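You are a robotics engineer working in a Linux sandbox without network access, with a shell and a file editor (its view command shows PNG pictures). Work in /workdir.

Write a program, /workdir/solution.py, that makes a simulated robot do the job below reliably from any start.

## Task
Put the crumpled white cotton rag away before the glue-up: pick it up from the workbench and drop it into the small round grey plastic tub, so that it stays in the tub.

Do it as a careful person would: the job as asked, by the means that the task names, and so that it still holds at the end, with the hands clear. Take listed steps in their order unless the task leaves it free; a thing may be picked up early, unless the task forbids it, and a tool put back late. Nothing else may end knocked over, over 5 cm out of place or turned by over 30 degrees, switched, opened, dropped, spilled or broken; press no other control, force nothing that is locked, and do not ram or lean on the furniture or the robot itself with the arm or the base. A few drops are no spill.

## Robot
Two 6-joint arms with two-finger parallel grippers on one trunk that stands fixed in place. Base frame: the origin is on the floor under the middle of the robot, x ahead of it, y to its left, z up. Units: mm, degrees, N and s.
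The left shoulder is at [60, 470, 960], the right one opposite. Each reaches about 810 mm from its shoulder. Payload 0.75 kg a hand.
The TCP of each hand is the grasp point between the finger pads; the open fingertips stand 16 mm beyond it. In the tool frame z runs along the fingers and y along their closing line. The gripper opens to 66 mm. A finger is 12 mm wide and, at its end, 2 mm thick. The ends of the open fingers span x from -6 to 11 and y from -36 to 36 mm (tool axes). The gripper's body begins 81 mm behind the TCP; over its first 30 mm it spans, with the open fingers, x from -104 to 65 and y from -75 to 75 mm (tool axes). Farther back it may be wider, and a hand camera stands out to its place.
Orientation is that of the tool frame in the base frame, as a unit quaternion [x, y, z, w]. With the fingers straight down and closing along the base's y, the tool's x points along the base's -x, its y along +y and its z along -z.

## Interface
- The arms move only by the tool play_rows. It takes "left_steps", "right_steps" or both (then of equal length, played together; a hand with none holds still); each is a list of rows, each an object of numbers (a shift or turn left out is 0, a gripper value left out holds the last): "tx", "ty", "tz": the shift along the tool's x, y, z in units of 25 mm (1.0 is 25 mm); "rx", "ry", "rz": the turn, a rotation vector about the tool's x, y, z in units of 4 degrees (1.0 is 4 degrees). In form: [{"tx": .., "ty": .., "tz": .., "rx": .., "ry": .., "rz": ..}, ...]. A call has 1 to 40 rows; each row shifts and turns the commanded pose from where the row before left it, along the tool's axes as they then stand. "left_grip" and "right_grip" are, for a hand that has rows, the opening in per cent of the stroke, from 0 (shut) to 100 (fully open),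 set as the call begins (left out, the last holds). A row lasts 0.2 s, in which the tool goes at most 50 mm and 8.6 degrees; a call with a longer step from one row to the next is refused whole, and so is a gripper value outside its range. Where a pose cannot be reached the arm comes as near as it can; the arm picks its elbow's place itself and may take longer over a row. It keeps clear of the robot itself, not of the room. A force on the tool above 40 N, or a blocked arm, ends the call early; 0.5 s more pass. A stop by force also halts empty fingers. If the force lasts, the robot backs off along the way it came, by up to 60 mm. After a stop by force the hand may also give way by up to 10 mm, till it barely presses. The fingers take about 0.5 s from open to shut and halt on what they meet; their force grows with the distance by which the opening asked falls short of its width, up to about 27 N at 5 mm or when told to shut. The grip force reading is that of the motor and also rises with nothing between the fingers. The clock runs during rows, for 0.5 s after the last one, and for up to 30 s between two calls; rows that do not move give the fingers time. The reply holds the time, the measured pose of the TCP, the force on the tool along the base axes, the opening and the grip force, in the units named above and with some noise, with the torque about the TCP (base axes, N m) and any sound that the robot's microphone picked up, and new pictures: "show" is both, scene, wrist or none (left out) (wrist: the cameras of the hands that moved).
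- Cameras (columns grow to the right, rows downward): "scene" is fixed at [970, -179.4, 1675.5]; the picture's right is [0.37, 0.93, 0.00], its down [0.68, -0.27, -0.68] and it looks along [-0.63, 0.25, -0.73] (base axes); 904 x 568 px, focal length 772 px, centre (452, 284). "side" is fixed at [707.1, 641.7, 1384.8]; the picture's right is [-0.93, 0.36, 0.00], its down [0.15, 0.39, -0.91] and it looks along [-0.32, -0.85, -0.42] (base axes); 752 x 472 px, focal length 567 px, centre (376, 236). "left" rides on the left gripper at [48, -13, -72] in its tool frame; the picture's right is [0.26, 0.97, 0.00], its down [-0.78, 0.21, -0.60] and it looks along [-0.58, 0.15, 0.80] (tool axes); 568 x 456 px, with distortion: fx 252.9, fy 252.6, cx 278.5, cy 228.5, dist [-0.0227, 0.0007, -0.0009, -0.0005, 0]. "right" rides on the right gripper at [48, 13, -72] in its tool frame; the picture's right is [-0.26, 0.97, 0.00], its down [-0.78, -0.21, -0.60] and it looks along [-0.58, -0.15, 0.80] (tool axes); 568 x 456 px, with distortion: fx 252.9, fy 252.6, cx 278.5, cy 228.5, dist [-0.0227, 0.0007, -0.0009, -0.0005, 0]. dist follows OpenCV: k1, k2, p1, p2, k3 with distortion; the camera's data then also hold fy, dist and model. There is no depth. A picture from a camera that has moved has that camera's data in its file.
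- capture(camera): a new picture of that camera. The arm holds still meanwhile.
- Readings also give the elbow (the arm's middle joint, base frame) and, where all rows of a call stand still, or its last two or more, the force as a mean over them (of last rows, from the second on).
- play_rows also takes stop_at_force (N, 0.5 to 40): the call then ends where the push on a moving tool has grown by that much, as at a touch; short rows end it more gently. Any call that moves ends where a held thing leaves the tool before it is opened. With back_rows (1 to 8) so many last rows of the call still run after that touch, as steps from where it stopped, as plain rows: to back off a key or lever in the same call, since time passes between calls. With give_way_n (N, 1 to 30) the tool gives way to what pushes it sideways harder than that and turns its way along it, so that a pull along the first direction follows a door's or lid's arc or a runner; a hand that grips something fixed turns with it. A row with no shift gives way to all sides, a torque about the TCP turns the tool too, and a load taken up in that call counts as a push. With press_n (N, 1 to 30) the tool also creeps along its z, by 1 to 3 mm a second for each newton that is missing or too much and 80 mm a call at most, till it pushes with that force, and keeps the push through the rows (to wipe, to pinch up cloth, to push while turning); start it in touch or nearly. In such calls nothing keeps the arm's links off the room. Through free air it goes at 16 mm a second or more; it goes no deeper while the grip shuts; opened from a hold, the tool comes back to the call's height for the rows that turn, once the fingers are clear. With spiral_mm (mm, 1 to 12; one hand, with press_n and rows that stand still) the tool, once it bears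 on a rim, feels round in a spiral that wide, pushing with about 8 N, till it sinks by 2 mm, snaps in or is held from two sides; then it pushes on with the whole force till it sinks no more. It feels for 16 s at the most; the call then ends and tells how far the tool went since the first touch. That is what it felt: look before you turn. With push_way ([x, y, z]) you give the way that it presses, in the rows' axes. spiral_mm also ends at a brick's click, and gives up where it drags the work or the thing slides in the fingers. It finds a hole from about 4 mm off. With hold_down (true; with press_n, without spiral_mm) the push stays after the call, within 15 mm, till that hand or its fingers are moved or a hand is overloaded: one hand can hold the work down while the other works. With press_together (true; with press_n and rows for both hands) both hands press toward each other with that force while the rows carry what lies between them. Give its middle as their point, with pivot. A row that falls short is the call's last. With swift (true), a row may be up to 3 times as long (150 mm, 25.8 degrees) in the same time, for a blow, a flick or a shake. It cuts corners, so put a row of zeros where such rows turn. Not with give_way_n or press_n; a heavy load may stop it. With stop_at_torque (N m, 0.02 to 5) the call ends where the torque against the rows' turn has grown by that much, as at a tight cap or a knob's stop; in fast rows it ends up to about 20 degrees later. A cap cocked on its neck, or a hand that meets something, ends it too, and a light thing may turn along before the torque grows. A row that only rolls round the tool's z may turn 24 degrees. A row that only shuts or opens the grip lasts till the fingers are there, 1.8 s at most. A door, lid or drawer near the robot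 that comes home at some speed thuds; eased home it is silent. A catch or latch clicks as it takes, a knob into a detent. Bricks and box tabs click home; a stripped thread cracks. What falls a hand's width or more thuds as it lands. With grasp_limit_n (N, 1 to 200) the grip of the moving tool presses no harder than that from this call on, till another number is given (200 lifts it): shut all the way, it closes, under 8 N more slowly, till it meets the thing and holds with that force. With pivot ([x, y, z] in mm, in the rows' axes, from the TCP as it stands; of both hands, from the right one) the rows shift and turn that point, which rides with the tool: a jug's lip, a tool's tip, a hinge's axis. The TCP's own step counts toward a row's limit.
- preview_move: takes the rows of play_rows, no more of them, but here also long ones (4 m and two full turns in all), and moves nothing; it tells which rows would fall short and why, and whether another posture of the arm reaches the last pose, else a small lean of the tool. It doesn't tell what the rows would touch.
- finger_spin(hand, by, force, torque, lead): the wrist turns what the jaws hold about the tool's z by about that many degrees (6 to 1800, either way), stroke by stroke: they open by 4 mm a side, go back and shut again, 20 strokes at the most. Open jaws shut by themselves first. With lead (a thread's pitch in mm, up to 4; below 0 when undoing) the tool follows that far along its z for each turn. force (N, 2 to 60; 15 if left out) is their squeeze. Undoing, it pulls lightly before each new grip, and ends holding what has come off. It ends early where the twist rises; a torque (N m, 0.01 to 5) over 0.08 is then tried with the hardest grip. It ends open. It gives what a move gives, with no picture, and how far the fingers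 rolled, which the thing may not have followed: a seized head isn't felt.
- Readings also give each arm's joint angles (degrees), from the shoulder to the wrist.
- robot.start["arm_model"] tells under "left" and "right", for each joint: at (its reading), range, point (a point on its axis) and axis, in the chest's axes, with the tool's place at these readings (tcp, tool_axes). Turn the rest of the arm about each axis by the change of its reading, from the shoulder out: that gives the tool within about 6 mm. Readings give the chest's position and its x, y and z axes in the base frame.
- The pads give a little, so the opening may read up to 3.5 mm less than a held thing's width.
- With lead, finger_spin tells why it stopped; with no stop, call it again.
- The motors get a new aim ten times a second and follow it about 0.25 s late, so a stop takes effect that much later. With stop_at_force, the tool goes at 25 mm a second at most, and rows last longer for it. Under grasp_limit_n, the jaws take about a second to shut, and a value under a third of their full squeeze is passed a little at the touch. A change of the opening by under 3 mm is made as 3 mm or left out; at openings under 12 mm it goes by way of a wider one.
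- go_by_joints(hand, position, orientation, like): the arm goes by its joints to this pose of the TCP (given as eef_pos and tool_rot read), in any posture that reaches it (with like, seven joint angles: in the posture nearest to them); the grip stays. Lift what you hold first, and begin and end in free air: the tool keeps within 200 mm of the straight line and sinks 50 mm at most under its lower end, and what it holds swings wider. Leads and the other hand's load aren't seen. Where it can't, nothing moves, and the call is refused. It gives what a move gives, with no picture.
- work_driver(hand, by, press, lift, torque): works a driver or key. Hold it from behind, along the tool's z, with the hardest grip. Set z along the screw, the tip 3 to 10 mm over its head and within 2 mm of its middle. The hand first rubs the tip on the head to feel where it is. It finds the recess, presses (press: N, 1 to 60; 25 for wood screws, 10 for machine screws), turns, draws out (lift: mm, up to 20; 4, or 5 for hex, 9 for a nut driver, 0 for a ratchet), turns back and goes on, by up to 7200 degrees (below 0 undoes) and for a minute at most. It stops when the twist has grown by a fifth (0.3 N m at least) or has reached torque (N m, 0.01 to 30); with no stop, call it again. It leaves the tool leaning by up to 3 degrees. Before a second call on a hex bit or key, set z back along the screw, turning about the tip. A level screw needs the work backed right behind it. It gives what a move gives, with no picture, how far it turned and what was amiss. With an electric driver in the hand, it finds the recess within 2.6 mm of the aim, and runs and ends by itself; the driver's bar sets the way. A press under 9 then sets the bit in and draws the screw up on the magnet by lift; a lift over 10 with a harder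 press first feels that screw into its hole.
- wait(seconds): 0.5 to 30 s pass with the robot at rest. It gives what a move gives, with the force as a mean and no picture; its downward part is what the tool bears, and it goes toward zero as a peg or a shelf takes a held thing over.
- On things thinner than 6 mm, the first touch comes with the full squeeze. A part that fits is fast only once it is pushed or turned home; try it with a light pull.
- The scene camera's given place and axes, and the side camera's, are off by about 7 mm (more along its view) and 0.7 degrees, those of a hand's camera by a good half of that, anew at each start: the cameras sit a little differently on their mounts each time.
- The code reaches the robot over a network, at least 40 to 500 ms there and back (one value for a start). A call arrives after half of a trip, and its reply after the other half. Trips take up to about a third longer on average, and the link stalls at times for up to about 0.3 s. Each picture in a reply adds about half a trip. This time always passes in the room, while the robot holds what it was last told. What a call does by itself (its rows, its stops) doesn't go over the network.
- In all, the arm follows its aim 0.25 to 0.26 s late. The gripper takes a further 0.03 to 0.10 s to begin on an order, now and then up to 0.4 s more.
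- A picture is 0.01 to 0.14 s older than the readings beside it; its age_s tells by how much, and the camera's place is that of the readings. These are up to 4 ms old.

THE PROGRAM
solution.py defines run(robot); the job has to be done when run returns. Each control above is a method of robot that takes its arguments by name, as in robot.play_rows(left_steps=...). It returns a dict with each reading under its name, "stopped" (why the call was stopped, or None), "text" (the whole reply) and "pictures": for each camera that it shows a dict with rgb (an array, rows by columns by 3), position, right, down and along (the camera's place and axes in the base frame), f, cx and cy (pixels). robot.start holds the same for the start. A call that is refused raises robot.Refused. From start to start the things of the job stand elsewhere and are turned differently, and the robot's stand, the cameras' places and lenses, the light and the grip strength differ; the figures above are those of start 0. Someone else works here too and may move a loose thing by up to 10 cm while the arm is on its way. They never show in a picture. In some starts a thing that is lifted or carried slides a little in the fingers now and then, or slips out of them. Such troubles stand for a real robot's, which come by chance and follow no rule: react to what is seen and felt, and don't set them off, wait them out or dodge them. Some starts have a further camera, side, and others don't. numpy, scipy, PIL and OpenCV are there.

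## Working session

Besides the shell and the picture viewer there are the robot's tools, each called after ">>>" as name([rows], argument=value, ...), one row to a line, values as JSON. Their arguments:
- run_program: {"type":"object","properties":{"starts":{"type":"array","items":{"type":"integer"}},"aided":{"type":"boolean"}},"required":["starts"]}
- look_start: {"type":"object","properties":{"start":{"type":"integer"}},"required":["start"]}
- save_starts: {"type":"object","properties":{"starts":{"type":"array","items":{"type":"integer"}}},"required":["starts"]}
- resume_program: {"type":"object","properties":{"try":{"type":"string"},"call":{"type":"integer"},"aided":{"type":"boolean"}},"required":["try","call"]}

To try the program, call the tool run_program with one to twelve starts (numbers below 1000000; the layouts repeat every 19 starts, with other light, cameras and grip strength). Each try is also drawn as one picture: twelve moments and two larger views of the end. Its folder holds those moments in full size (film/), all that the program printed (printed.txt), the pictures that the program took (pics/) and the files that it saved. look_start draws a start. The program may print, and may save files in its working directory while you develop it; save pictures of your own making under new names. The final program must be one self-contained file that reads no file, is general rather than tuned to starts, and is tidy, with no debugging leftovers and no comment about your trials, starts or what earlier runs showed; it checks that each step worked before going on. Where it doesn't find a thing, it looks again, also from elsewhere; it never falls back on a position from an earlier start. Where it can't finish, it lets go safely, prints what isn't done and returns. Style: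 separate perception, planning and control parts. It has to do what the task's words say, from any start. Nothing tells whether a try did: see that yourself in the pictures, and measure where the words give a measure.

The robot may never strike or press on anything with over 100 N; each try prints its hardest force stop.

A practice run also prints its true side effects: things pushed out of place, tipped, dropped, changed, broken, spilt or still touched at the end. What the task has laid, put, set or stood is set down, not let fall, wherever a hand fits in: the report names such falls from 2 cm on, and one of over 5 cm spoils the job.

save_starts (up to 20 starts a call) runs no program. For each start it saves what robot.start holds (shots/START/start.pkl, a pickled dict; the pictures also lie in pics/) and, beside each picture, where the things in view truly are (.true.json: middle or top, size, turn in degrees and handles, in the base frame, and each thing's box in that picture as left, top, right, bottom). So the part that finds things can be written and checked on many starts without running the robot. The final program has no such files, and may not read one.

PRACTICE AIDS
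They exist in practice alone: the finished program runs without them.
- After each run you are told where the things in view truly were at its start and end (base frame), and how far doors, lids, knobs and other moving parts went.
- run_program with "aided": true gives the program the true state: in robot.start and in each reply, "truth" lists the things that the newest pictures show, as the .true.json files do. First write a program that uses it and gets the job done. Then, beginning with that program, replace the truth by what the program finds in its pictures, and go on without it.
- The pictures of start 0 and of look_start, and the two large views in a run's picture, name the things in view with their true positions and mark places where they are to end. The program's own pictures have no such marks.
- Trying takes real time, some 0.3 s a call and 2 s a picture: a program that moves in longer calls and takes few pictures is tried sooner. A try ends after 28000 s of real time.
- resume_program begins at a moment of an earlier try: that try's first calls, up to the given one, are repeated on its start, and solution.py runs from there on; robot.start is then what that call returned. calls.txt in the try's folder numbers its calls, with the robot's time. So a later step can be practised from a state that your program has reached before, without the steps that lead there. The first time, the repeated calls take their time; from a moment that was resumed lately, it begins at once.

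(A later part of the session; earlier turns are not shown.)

View /workdir/dev/m_scene.png

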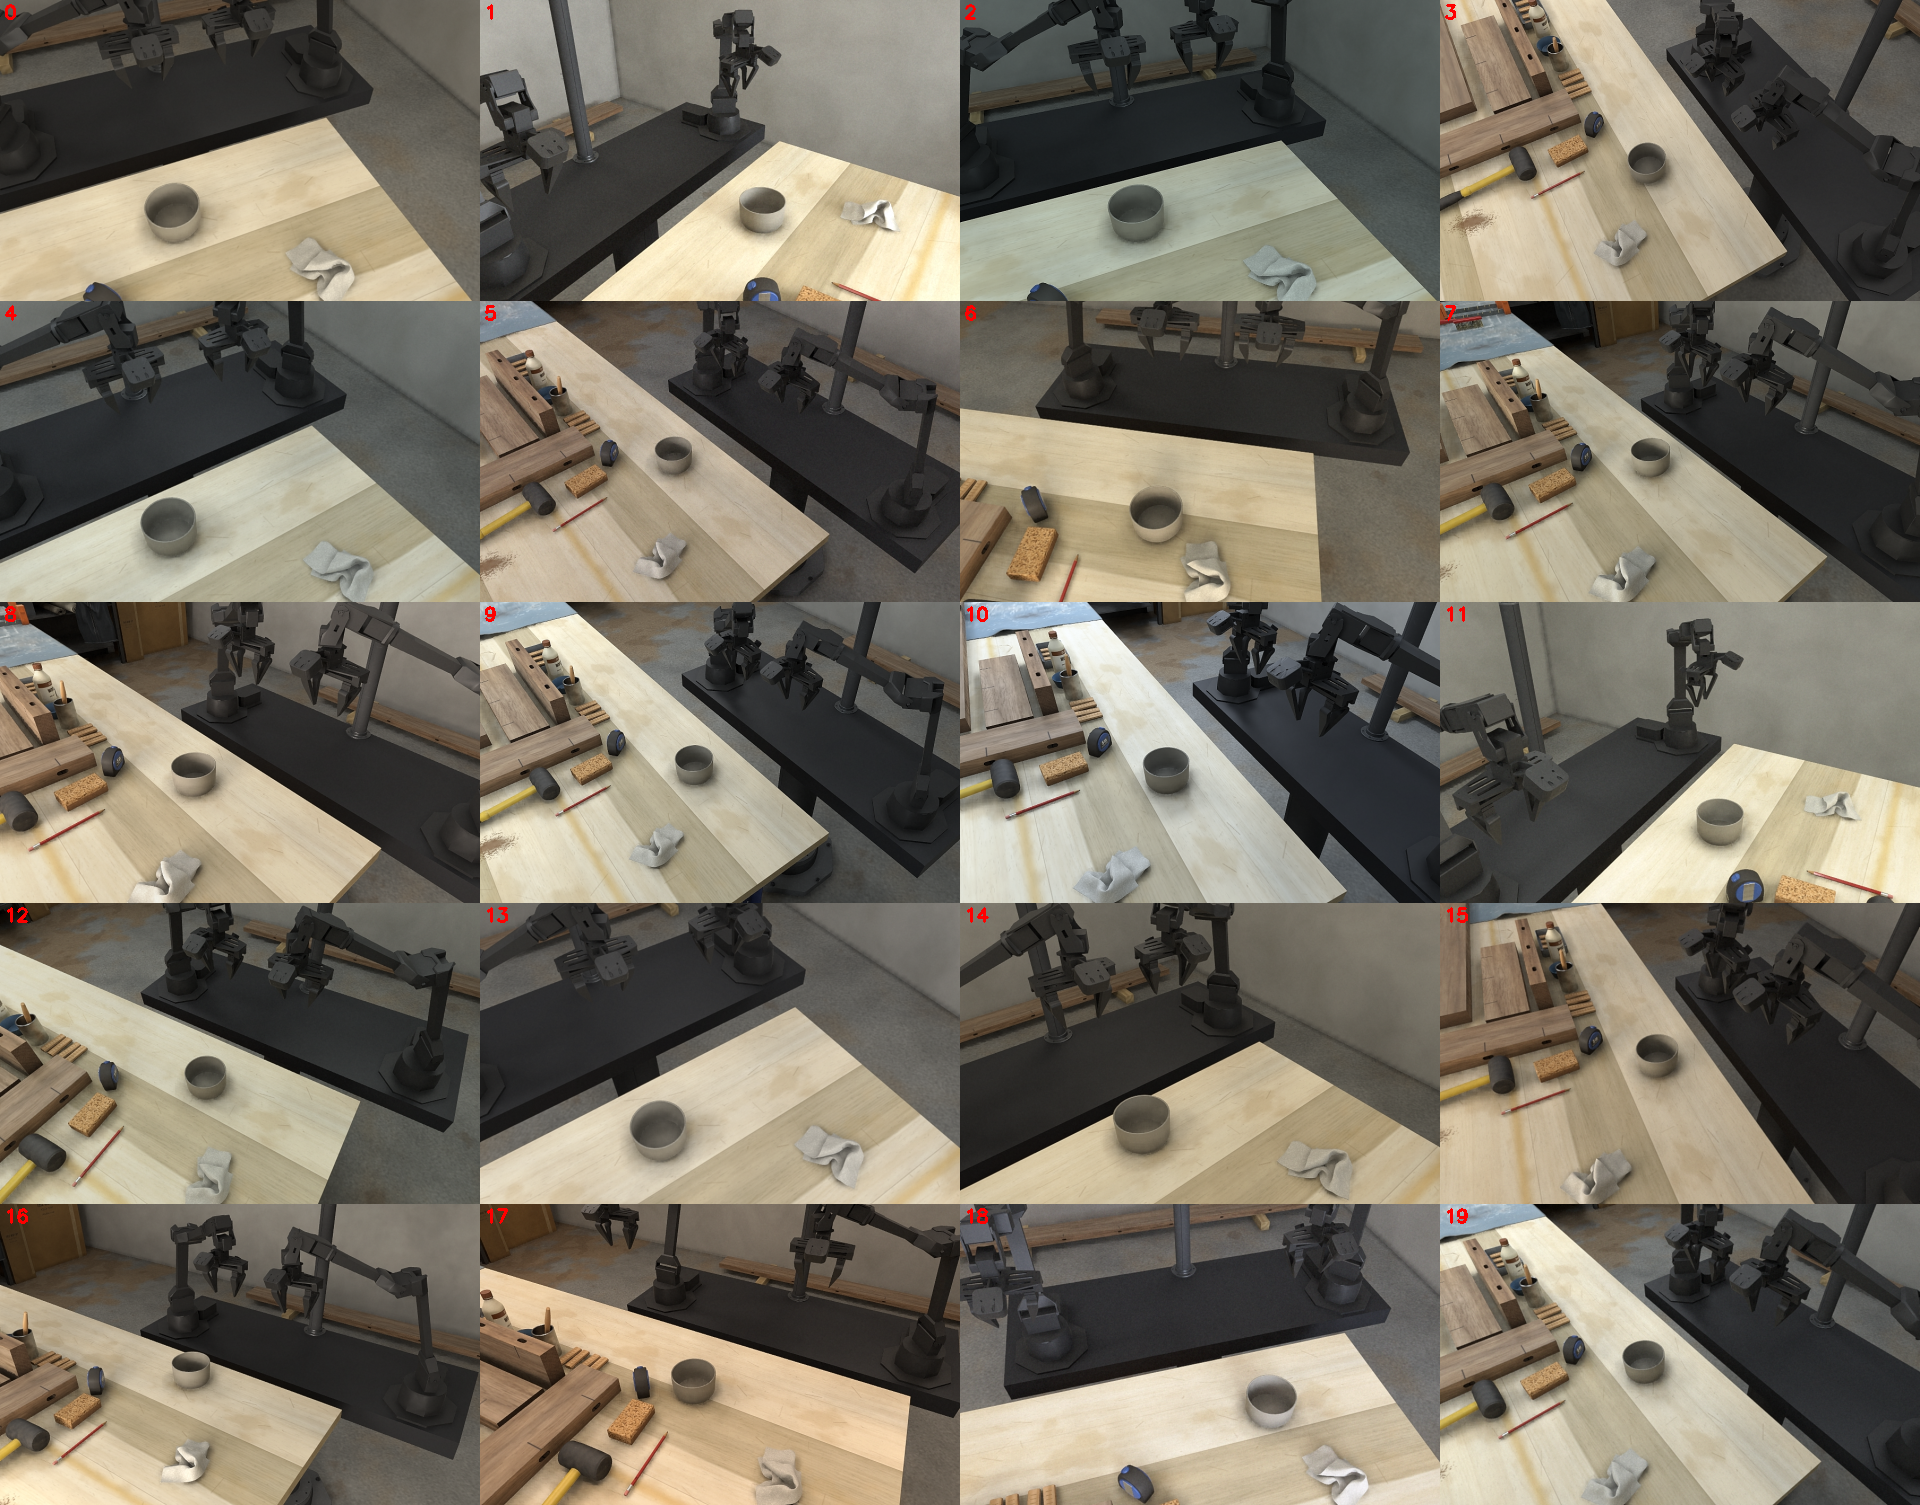

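View /workdir/dev/m_side.png

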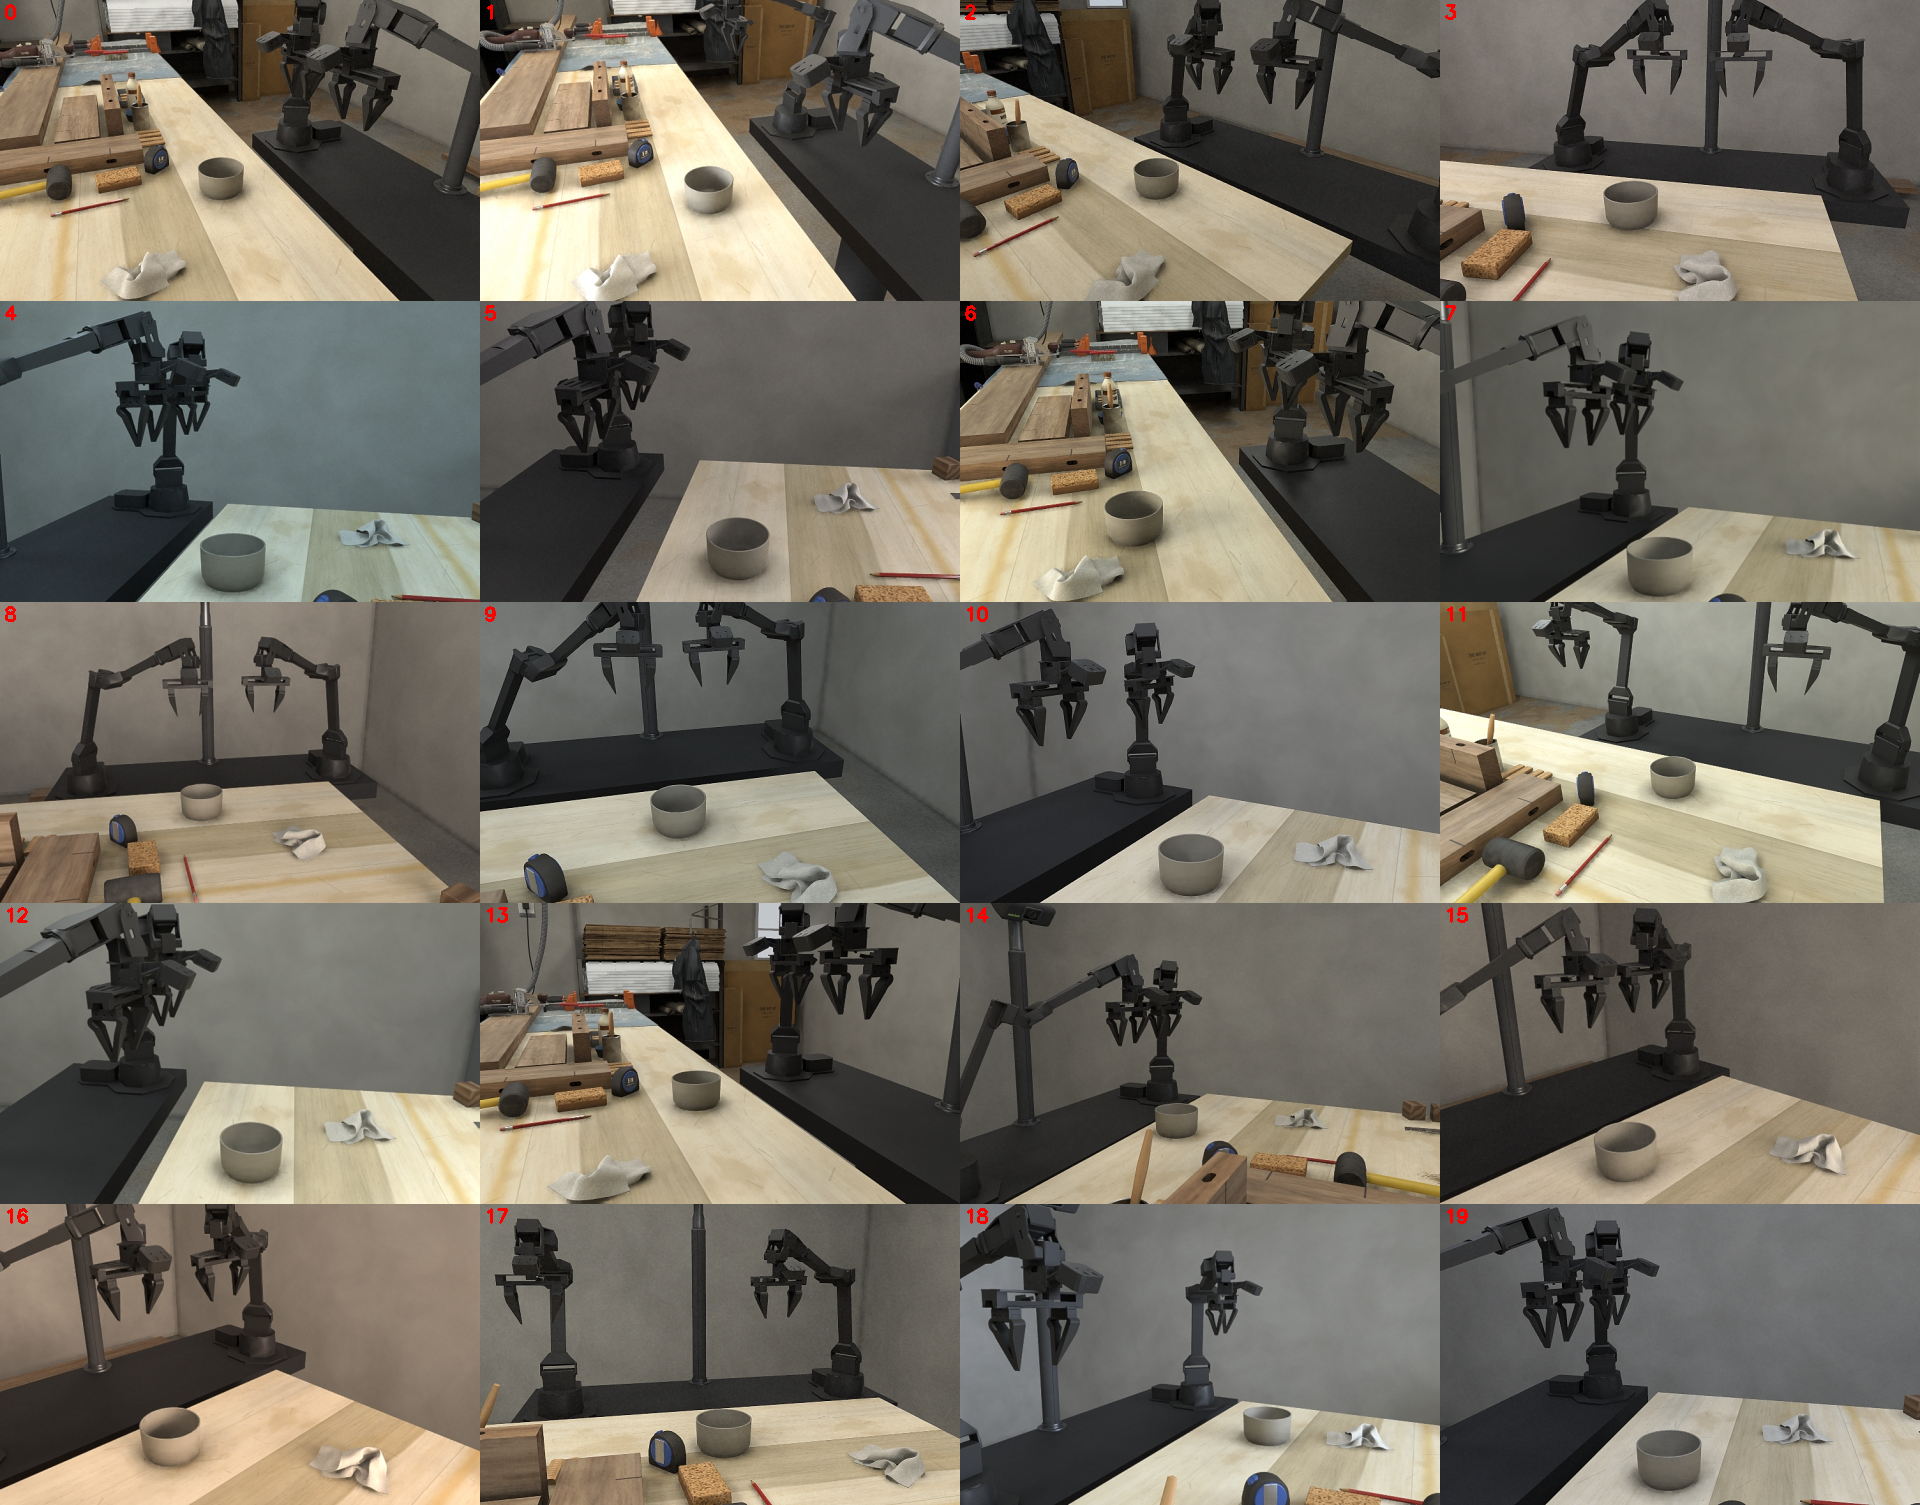

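View /workdir/dev/m_left.png

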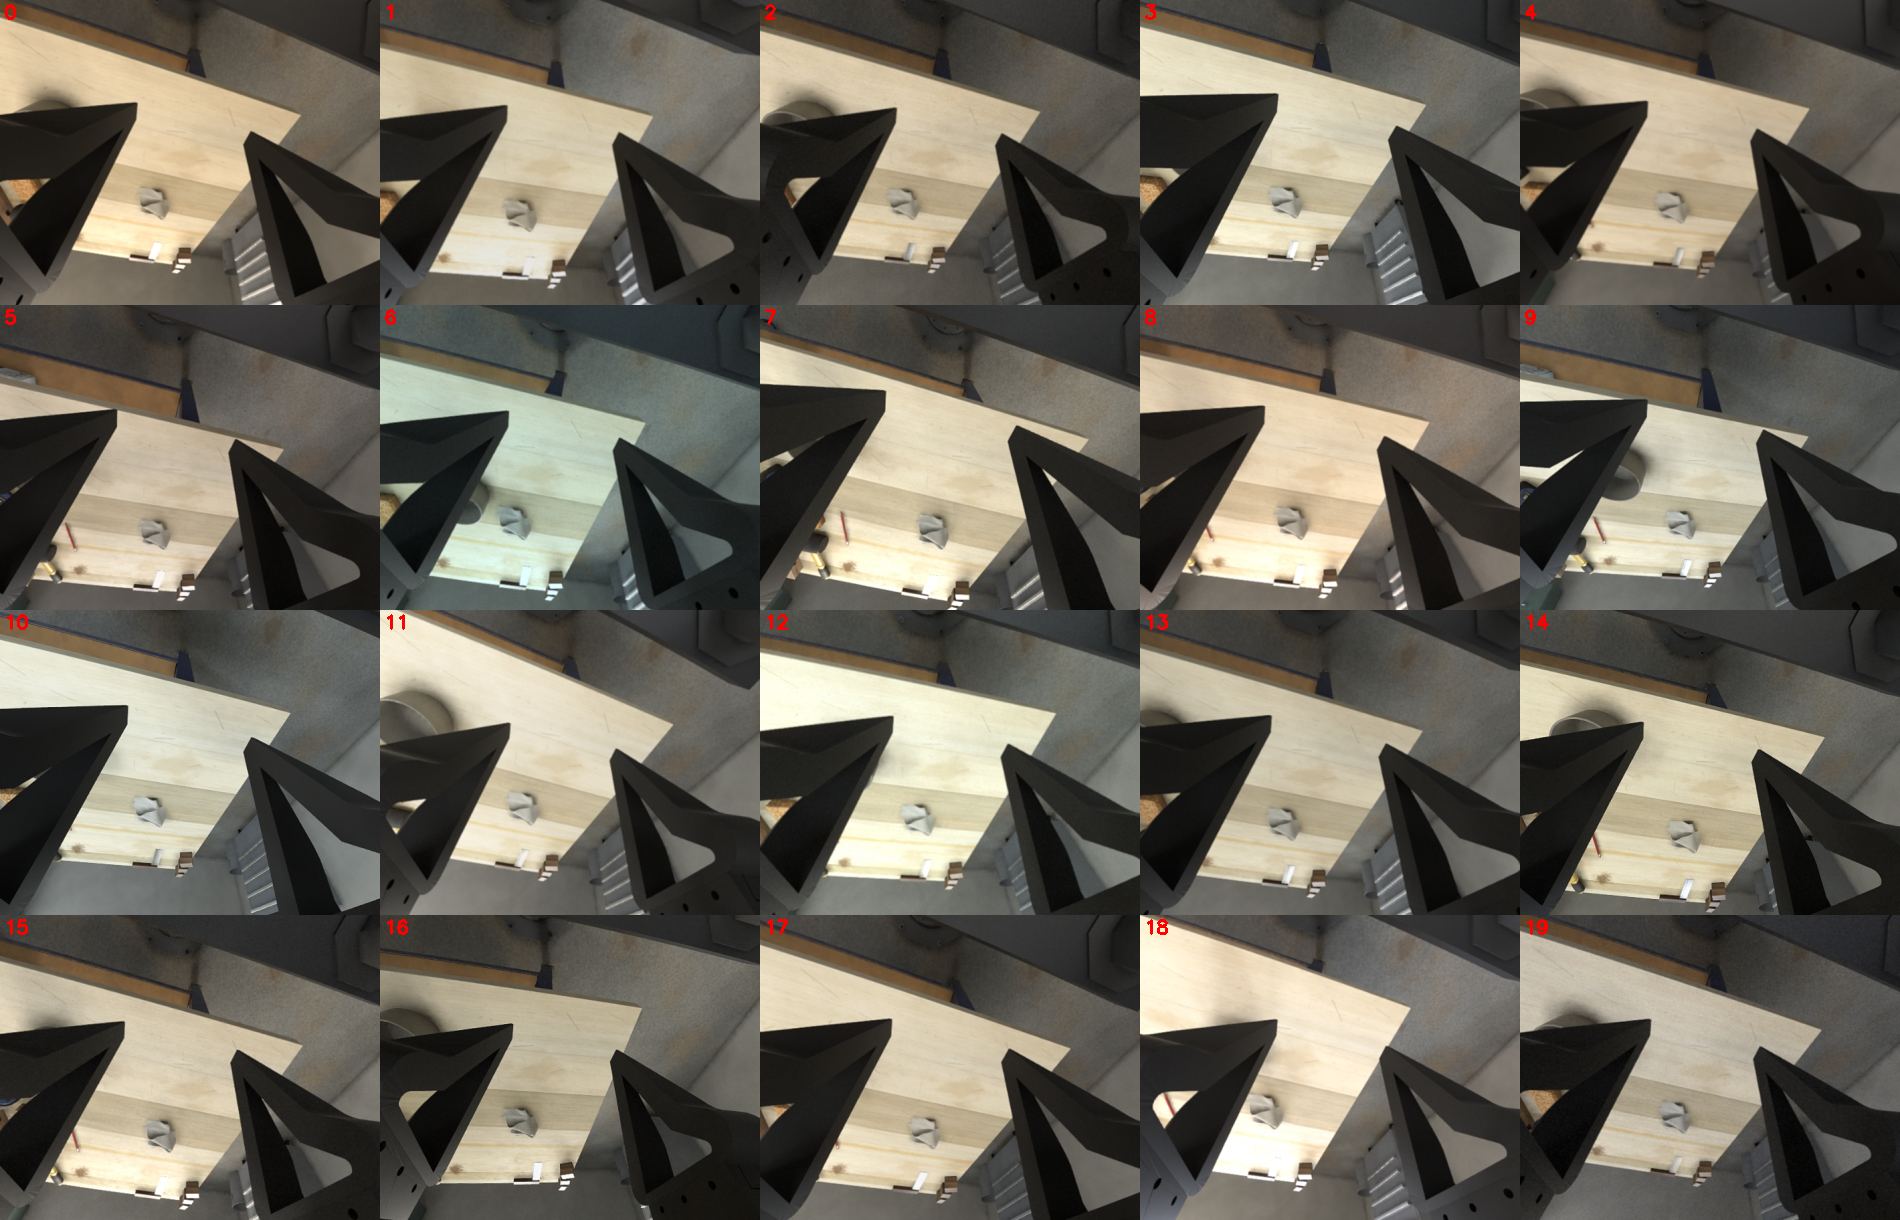

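```bash
cd /workdir; python3 -c "
import pickle,cv2,numpy as np
def g(i,c): return pickle.load(open(f'shots/{i}/start.pkl','rb'))['pictures'][c]['rgb']
def crop(im,x,y,w,h,W=600,gam=1):
    t=cv2.resize(im[y:y+h,x:x+w],(W,int(W*h/w)),interpolation=cv2.INTER_CUBIC)
    return (255*(t/255.)**gam).astype(np.uint8)
a=np.hstack([crop(g(1,'side'),440,10,240,240,gam=.6),crop(g(10,'side'),40,20,260,260,gam=.6),crop(g(3,'side'),280,0,260,260,gam=.6)])
b=np.hstack([crop(g(0,'side'),130,340,180,120),crop(g(13,'scene'),570,390,210,140),crop(g(15,'side'),490,330,180,120)])
cv2.imwrite('dev/a.png',np.vstack([a,b])[...,::-1])
"
```

```text
(no output)
```

View /workdir/dev/a.png

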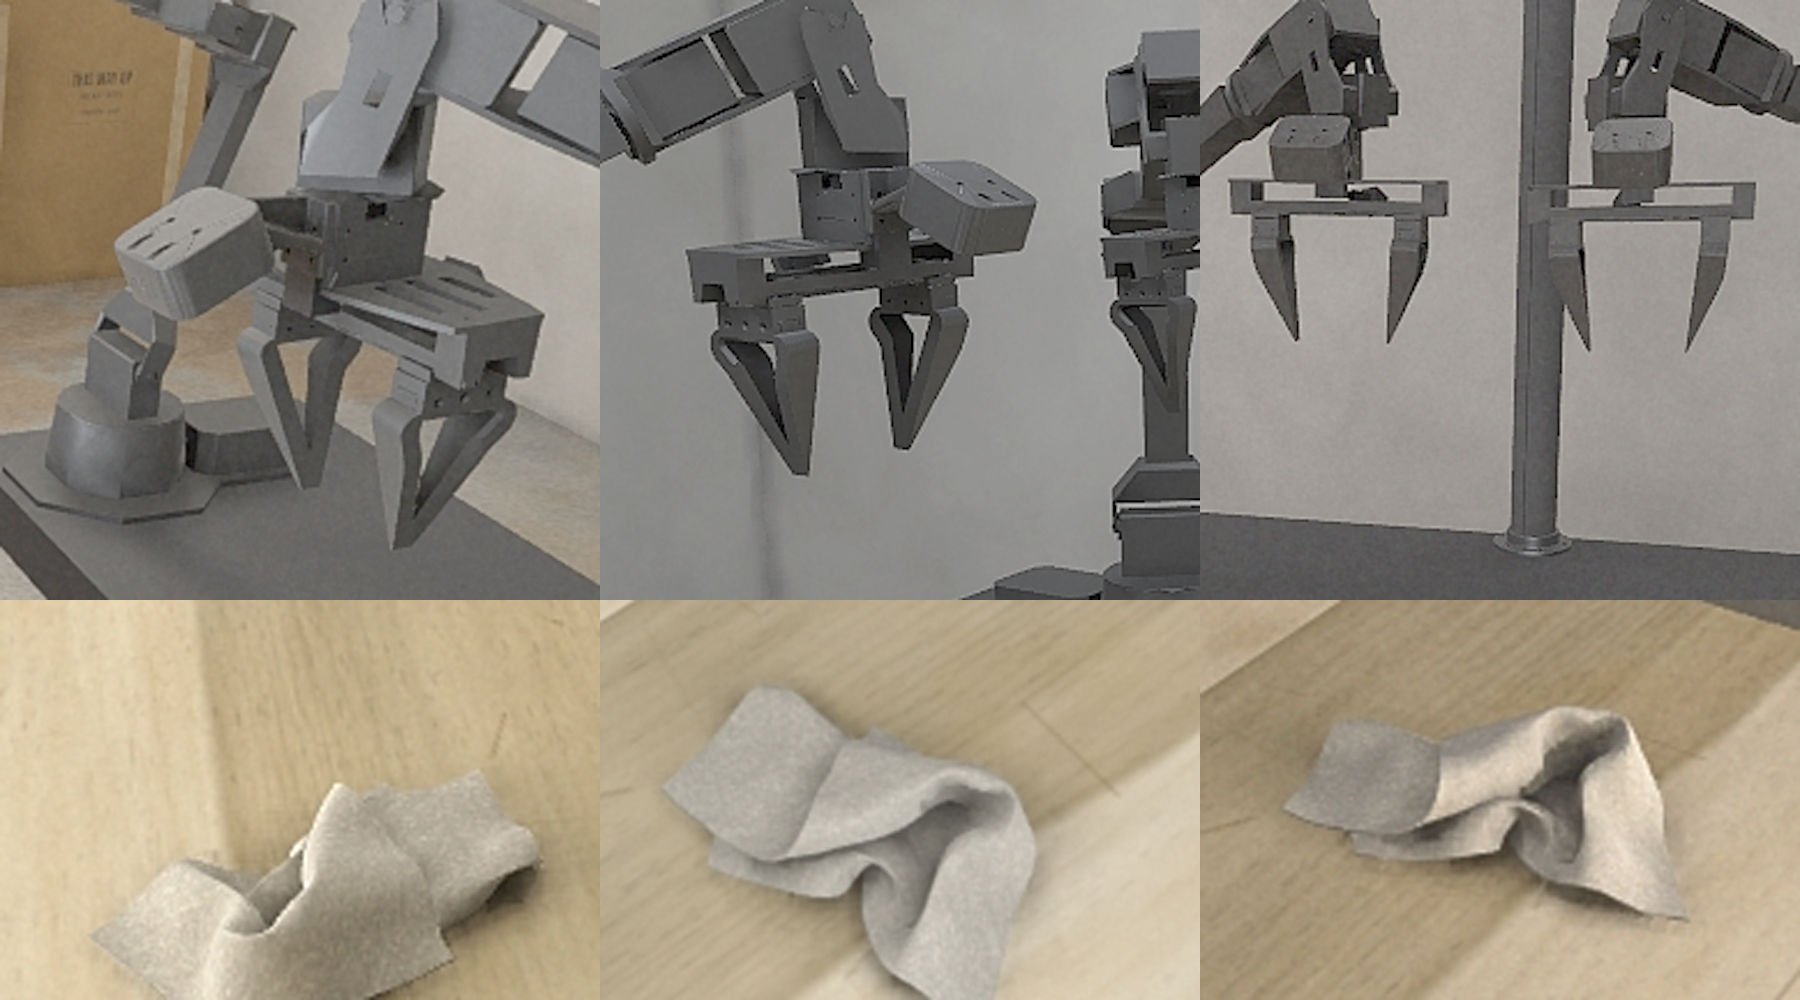

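```bash
cd /workdir; cat > solution.py <<'E'
import numpy as np, pickle
from scipy.spatial.transform import Rotation as Rot
SH={'left':np.array([60,470,960.]),'right':np.array([60,-470,960.])}
def orient(phi,t):
    t=np.radians(t)
    z=np.array([np.sin(t)*np.cos(phi),np.sin(t)*np.sin(phi),-np.cos(t)])
    y=np.array([-np.sin(phi),np.cos(phi),0])
    return np.column_stack([np.cross(y,z),y,z])
def lean(hand,p,lim=592):
    d=p-SH[hand]; phi=np.arctan2(d[1],d[0])
    for t in np.arange(0,90,1.):
        R=orient(phi,t)
        if np.linalg.norm(d-200*R[:,2])<=lim: break
    return phi,t
LOG=[]
class Arm:
    def __init__(s,robot,hand):
        s.r=robot; s.h=hand; s.take(robot.start); s.p=s.mp.copy(); s.R=s.mR.copy()
    def take(s,rep):
        s.rep=rep; s.mp=np.array(rep[s.h+'_eef_pos']); s.mR=Rot.from_quat(rep[s.h+'_tool_rot']).as_matrix()
    def go(s,p,R,step=25,tag='',hold=0,**kw):
        rv=Rot.from_matrix(s.R.T@R).as_rotvec()
        n=int(max(1,np.ceil(np.linalg.norm(p-s.p)/step),np.ceil(np.degrees(np.linalg.norm(rv))/6)))
        rows=[];Rc=s.R
        for i in range(n):
            t=Rc.T@(p-s.p)/n/25; r=np.degrees(rv)/n/4
            rows.append(dict(zip(['tx','ty','tz','rx','ry','rz'],map(float,[*t,*r]))))
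            Rc=Rc@Rot.from_rotvec(rv/n).as_matrix()
        rows+=[{'tx':0.}]*hold
        if 'grip' in kw: kw[s.h+'_grip']=kw.pop('grip')
        rep=s.r.play_rows(**{s.h+'_steps':rows},**kw)
        s.take(rep); s.p=np.array(p,float); s.R=R
        print(tag,'t',rep['time'],'cmd',np.round(p,1),'err',np.round(s.mp-p,1),'rot',np.round(np.degrees(Rot.from_matrix(s.mR@R.T).as_rotvec()),1),'F',rep[s.h+'_wrist_force'],'w',rep[s.h+'_width'],rep[s.h+'_grip_force'],rep['stopped'])
        LOG.append((tag,rep))
        return rep
def thing(rep,n):
    return [t for t in rep['truth'] if t['name']==n][0]
def run(robot):
    print(robot.start['truth'])
    rag=np.array(thing(robot.start,'cotton rag')['centre']); tub=np.array(thing(robot.start,'duct end cap')['centre'])
    a=Arm(robot,'left')
    g=rag.copy(); g[2]=920
    phi,t=lean('left',g); print('lean',np.degrees(phi),t)
    R=orient(phi,t); u=np.array([np.cos(phi),np.sin(phi),0]); Z=np.array([0,0,1.])
    rep=a.go(g-170*u+170*Z,orient(phi,15),tag='look',show='both'); print(rep['text']); print(rep.keys())
    a.go(a.p,a.R,tag='still')
    a.go(a.p,a.R,tag='still')
    a.go(g-70*u+80*Z,orient(phi,t-8),tag='pre',show='both')
    a.go(g-25*u+40*Z,R,tag='pre2',show='both',step=15)
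    a.go(g+10*Z,R,tag='at',step=10)
    for k in range(5):
        rep=a.go(a.p-3*Z,R,tag='down',step=10,hold=2)
    a.go(a.p,R,tag='view',show='both')
    rep=a.go(a.p,R,tag='shut',grip=0,show='both',hold=3); print(rep['text'])
    up=g-40*u+150*Z
    rep=a.go(up,R,tag='lift',show='both',step=15); print(rep['text']); print(rep.get('truth'))
    o=tub.copy(); o[2]=1080
    phi,t=lean('left',o); print('lean',np.degrees(phi),t)
    R=orient(phi,t)
    rep=a.go(o,R,tag='over',show='both',step=20);print(rep.get('truth'))
    o[2]=1030; rep=a.go(o.copy(),R,tag='lower',show='both',step=10)
    o[2]=985; rep=a.go(o.copy(),R,tag='lower',show='both',step=10);print(rep.get('truth'))
    rep=a.go(o.copy(),R,tag='open',show='both',grip=100,hold=3); print(rep['text'])
    u=np.array([np.cos(phi),np.sin(phi),0])
    rep=a.go(o-120*u+140*Z,orient(phi,20),tag='away',show='both');print(rep.get('truth'))
    pickle.dump(LOG,open('log.pkl','wb'))
E
```

```text
(no output)
```

>>> run_program(starts=[0], aided=true)

```text
start 0: the program ran to its end; ended at 41 s after 19 calls; force stops 0; side effects: none; picture: runs/002_start0/film.png
truly, at the start (base frame, mm): cotton rag middle [684.0, 117.0, 910.0], its own corners [[767.0, 98.0, 901.0], [660.0, 55.0, 901.0], [625.0, 62.0, 903.0], [651.0, 153.0, 901.0]], 44% lying open; duct end cap middle [464.0, -127.0, 933.0], turned 42.0 degrees; tape measure middle [600.0, -300.0, 933.0], turned -140.0 degrees
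truly, at the end (base frame, mm): cotton rag middle [470.0, -146.0, 939.0], its own corners [[495.0, -193.0, 923.0], [464.0, -175.0, 906.0], [429.0, -161.0, 905.0], [492.0, -125.0, 905.0]], 28% lying open; duct end cap middle [464.0, -127.0, 933.0], turned 42.0 degrees; tape measure middle [600.0, -300.0, 933.0], turned -140.0 degrees; sanding block middle [710.0, -250.0, 915.0], turned -175.0 degrees; pencil middle [780.0, -155.0, 904.0], turned -176.0 degrees
ncil', 'centre': [780.0, -155.0, 904.0], 'size': [172.0, 8.0, 8.0], 'yaw': -176.0, 'tilt': 0, 'foot_top_z': [900.0, 908.0]}, {'name': 'beech tenon', 'centre': [587.0, -474.0, 906.0], 'size': [12.0, 26.0, 80.0], 'yaw': 93.0, 'tilt': 90, 'foot_top_z': [900.0, 912.0]}, {'name': 'beech tenon', 'centre': [587.0, -506.0, 906.0], 'size': [12.0, 26.0, 80.0], 'yaw': -46.0, 'tilt': 90, 'foot_top_z': [900.0, 912.0]}, {'name': 'beech tenon', 'centre': [587.0, -546.0, 906.0], 'size': [12.0, 26.0, 80.0], 'yaw': 12.0, 'tilt': 90, 'foot_top_z': [900.0, 912.0]}]
open t 38.4 cmd [ 464. -127.  985.] err [1.9 0.9 8.1] rot [-0.5 -0.   0.3] F [1.5, -1.1, 0.4] w 66.0 0.1 None
time: 38.4
left_eef_pos: [465.9, -126.1, 993.1]
left_tool_rot: [0.402, 0.765, -0.236, 0.444]
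left_wrist_force: [1.5, -1.1, 0.4]
left_mean force: [1.1, -1.89, -0.11]
left_torque: [-0.1, 0.01, -0.02]
left_width: 66.0
left_grip_force: 0.1
left_joint angles: [55.8, 43.9, 0.0, 54.4, -0.3, 21.3, 0.5]
left_elbow: [201.1, 262.8, 1135.1]
right_eef_pos: [269.7, -108.0, 1152.0]
right_tool_rot: [0.0, 1.0, -0.006, -0.004]
right_wrist_force: [-1.3, -2.0, -0.8]
right_mean force: [-0.93, -1.39, -0.57]
right_torque: [0.03, 0.01, -0.02]
right_width: 66.0
right_grip_force: 0.1
right_joint angles: [59.9, 17.7, 0.0, 47.9, 0.0, 115.2, 59.9]
right_elbow: [134.0, -342.0, 1227.8]
left joints allow a turn about the tool's z of: [170.0, -170.0]
chest position: [-0.2, 0.0, 960.1]
chest axes: [[1.0, 0.0, 0.0], [0.0, 1.0, 0.0], [0.0, 0.0, 1.0]]
away t 40.7 cmd [ 396.7  -27.6 1125. ] err [ 21.9 -28.9 -37.5] rot [-10.6  -7.2   0.2] F [-7.5, 10.1, -3.5] w 66.0 0.0 None
[{'name': 'cotton rag', 'centre': [470.0, -146.0, 939.0], 'corners': [[495.0, -193.0, 923.0], [531.0, -152.0, 966.0], [424.0, -102.0, 911.0], [429.0, -161.0, 905.0]], 'top_z': 978.0, 'own_corners': [[495.0, -193.0, 923.0], [464.0, -175.0, 906.0], [429.0, -161.0, 905.0], [492.0, -125.0, 905.0]], 'lies_open': 0.28}, {'name': 'duct end cap', 'centre': [464.0, -127.0, 933.0], 'size': [116.0, 113.0, 65.0], 'yaw': 42.0, 'tilt': 0, 'foot_top_z': [900.0, 965.0]}, {'name': 'tape measure', 'centre': [600.0, -300.0, 933.0], 'size': [72.0, 32.0, 67.0], 'yaw': -140.0, 'tilt': 1, 'foot_top_z': [900.0, 967.0]}, {'name': 'sanding block', 'centre': [710.0, -250.0, 915.0], 'size': [110.0, 62.0, 30.0], 'yaw': -175.0, 'tilt': 0, 'foot_top_z': [900.0, 930.0]}, {'name': 'pencil', 'centre': [780.0, -155.0, 904.0], 'size': [172.0, 8.0, 8.0], 'yaw': -176.0, 'tilt': 0, 'foot_top_z': [900.0, 908.0]}]
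```

```bash
cd /workdir; ls runs/002_start0 runs/002_start0/*/ | head -80; grep -E "^(look|still|pre|at|down|view|shut|lift|over|lower|open|away|lean|dict_keys)" runs/002_start0/printed.txt; grep -vE "^(left_|right_|chest|time|\[)" runs/002_start0/printed.txt | grep -vE "^(look|still|pre|at|down|view|shut|lift|over|lower|open|away|lean|dict_keys)"; grep -oE "\{'name': 'cotton rag'[^}]*\}" runs/002_start0/printed.txt
```

```text
runs/002_start0:
calls.txt
film
film.png
log.pkl
pics
printed.txt
solution.py

runs/002_start0/film/:
00_0s.png
01_3s.png
02_8s.png
03_16s.png
04_20s.png
05_23s.png
06_26s.png
07_31s.png
08_33s.png
09_38s.png
10_41s.png
11_41s.png

runs/002_start0/pics/:
000_left.json
000_left.png
000_right.json
000_right.png
000_scene.json
000_scene.png
000_side.json
000_side.png
001_left.json
001_left.png
001_scene.json
001_scene.png
004_left.json
004_left.png
004_scene.json
004_scene.png
005_left.json
005_left.png
005_scene.json
005_scene.png
013_left.json
013_left.png
013_scene.json
013_scene.png
014_left.json
014_left.png
014_scene.json
014_scene.png
015_left.json
015_left.png
015_scene.json
015_scene.png
016_left.json
016_left.png
016_scene.json
016_scene.png
017_left.json
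017_left.png
017_scene.json
017_scene.png
018_left.json
018_left.png
018_scene.json
018_scene.png
019_left.json
019_left.png
019_scene.json
019_scene.png
020_left.json
020_left.png
020_scene.json
020_scene.png
lean -29.497063726773117 43.0
look t 3.1 cmd [ 536.   200.7 1090. ] err [-3.1  1.8  0.9] rot [-0.1  0.5  0.3] F [-23.3, 11.9, -12.5] w 66.0 0.0 None
dict_keys(['stopped', 'text', 'time', 'left_eef_pos', 'left_tool_rot', 'left_wrist_force', 'left_torque', 'left_width', 'left_grip_force', 'left_joint angles', 'left_elbow', 'right_eef_pos', 'right_tool_rot', 'right_wrist_force', 'right_torque', 'right_width', 'right_grip_force', 'right_joint angles', 'right_elbow', "left joints allow a turn about the tool's z of", 'chest position', 'chest axes', 'truth', 'pictures'])
still t 4.5 cmd [ 536.   200.7 1090. ] err [-2.4  1.6  0.8] rot [-0.3  0.3  0.1] F [-21.3, 11.3, -9.8] w 66.0 0.1 None
still t 5.5 cmd [ 536.   200.7 1090. ] err [-2.2  1.6  0.9] rot [-0.3  0.4  0.3] F [-19.8, 10.1, -9.6] w 66.0 0.0 None
pre t 7.5 cmd [ 623.1  151.5 1000. ] err [-1.1  1.4  7.1] rot [-0.5  0.1  0. ] F [4.1, -2.0, 5.6] w 66.0 0.2 None
pre2 t 9.7 cmd [662.2 129.3 960. ] err [-2.6  1.7 -0.5] rot [-0.2  1.   0.1] F [-24.0, 13.5, -2.1] w 66.0 0.1 None
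at t 11.6 cmd [684. 117. 930.] err [-1.4  0.7  0.5] rot [-0.3  0.8  0.1] F [-30.0, 16.0, -3.9] w 66.0 0.0 None
down t 13.0 cmd [684. 117. 927.] err [-1.2  0.4  1.6] rot [-0.3  0.8  0. ] F [-22.7, 14.0, -0.4] w 66.0 0.1 None
down t 14.4 cmd [684. 117. 924.] err [ 0.4 -0.1  5. ] rot [-0.5  0.5  0.1] F [1.2, -0.6, 4.7] w 66.0 0.1 None
down t 15.9 cmd [684. 117. 921.] err [ 0.8 -0.3  6.1] rot [-0.6  0.3  0.1] F [1.1, -0.8, 4.8] w 66.0 0.0 None
down t 17.3 cmd [684. 117. 918.] err [ 0.2 -0.4  5.5] rot [-0.6  0.3  0.1] F [5.8, -3.2, 4.8] w 66.0 0.3 None
down t 18.7 cmd [684. 117. 915.] err [ 0.3 -0.4  5.2] rot [-0.6  0.3  0.1] F [7.3, -2.5, 4.4] w 66.0 0.1 None
view t 19.8 cmd [684. 117. 915.] err [ 0.2 -0.3  4.7] rot [-0.5  0.5  0.1] F [5.5, -2.5, 4.4] w 66.0 0.0 None
shut t 23.0 cmd [684. 117. 915.] err [0.6 0.1 3.1] rot [-0.3  0.4  0.2] F [-16.6, 10.1, 0.9] w 3.8 26.7 None
lift t 26.3 cmd [ 649.2  136.7 1070. ] err [  3.4  -1.2 -30.3] rot [0.9 2.8 0. ] F [2.7, -1.7, -7.4] w 3.8 26.5 None
lean -55.91312310801259 60.0
over t 30.9 cmd [ 464. -127. 1080.] err [1.2 2.9 0.8] rot [0.2 0.4 0.3] F [-15.8, 24.4, -6.9] w 3.6 26.7 None
lower t 33.0 cmd [ 464. -127. 1030.] err [ 2.4  0.6 -2.8] rot [0.3 0.5 0.3] F [9.7, -11.2, 5.5] w 3.6 26.5 None
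lower t 35.2 cmd [ 464. -127.  985.] err [2.1 0.7 9.3] rot [-0.6 -0.1  0.3] F [2.7, -3.1, 6.4] w 3.6 27.1 None
open t 38.4 cmd [ 464. -127.  985.] err [1.9 0.9 8.1] rot [-0.5 -0.   0.3] F [1.5, -1.1, 0.4] w 66.0 0.1 None
away t 40.7 cmd [ 396.7  -27.6 1125. ] err [ 21.9 -28.9 -37.5] rot [-10.6  -7.2   0.2] F [-7.5, 10.1, -3.5] w 66.0 0.0 None
left joints allow a turn about the tool's z of: [170.0, -170.0]
left joints allow a turn about the tool's z of: [170.0, -170.0]
left joints allow a turn about the tool's z of: [170.0, -170.0]
left joints allow a turn about the tool's z of: [170.0, -170.0]
{'name': 'cotton rag', 'centre': [684.0, 117.0, 910.0], 'corners': [[625.0, 62.0, 903.0], [767.0, 98.0, 901.0], [726.0, 163.0, 909.0], [616.0, 126.0, 906.0]], 'top_z': 939.0, 'own_corners': [[767.0, 98.0, 901.0], [660.0, 55.0, 901.0], [625.0, 62.0, 903.0], [651.0, 153.0, 901.0]], 'lies_open': 0.44}
{'name': 'cotton rag', 'centre': [655.0, 125.0, 1008.0], 'corners': [[685.0, 65.0, 969.0], [699.0, 139.0, 988.0], [628.0, 164.0, 995.0], [591.0, 133.0, 1004.0]], 'top_z': 1047.0, 'own_corners': [[685.0, 65.0, 969.0], [660.0, 106.0, 982.0], [636.0, 100.0, 986.0], [628.0, 164.0, 995.0]], 'lies_open': 0.24}
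{'name': 'cotton rag', 'centre': [466.0, -147.0, 1055.0], 'corners': [[462.0, -218.0, 1034.0], [513.0, -161.0, 1035.0], [465.0, -105.0, 1030.0], [417.0, -112.0, 1033.0]], 'top_z': 1091.0, 'own_corners': [[462.0, -218.0, 1034.0], [466.0, -173.0, 1035.0], [443.0, -165.0, 1032.0], [465.0, -105.0, 1030.0]], 'lies_open': 0.24}
{'name': 'cotton rag', 'centre': [469.0, -148.0, 971.0], 'corners': [[484.0, -210.0, 938.0], [528.0, -163.0, 961.0], [472.0, -105.0, 947.0], [418.0, -115.0, 946.0]], 'top_z': 1004.0, 'own_corners': [[484.0, -210.0, 938.0], [466.0, -177.0, 949.0], [443.0, -168.0, 945.0], [472.0, -105.0, 947.0]], 'lies_open': 0.28}
{'name': 'cotton rag', 'centre': [470.0, -146.0, 939.0], 'corners': [[495.0, -193.0, 923.0], [531.0, -152.0, 966.0], [424.0, -102.0, 911.0], [429.0, -161.0, 905.0]], 'top_z': 978.0, 'own_corners': [[495.0, -193.0, 923.0], [464.0, -175.0, 906.0], [429.0, -161.0, 905.0], [492.0, -125.0, 905.0]], 'lies_open': 0.28}
```

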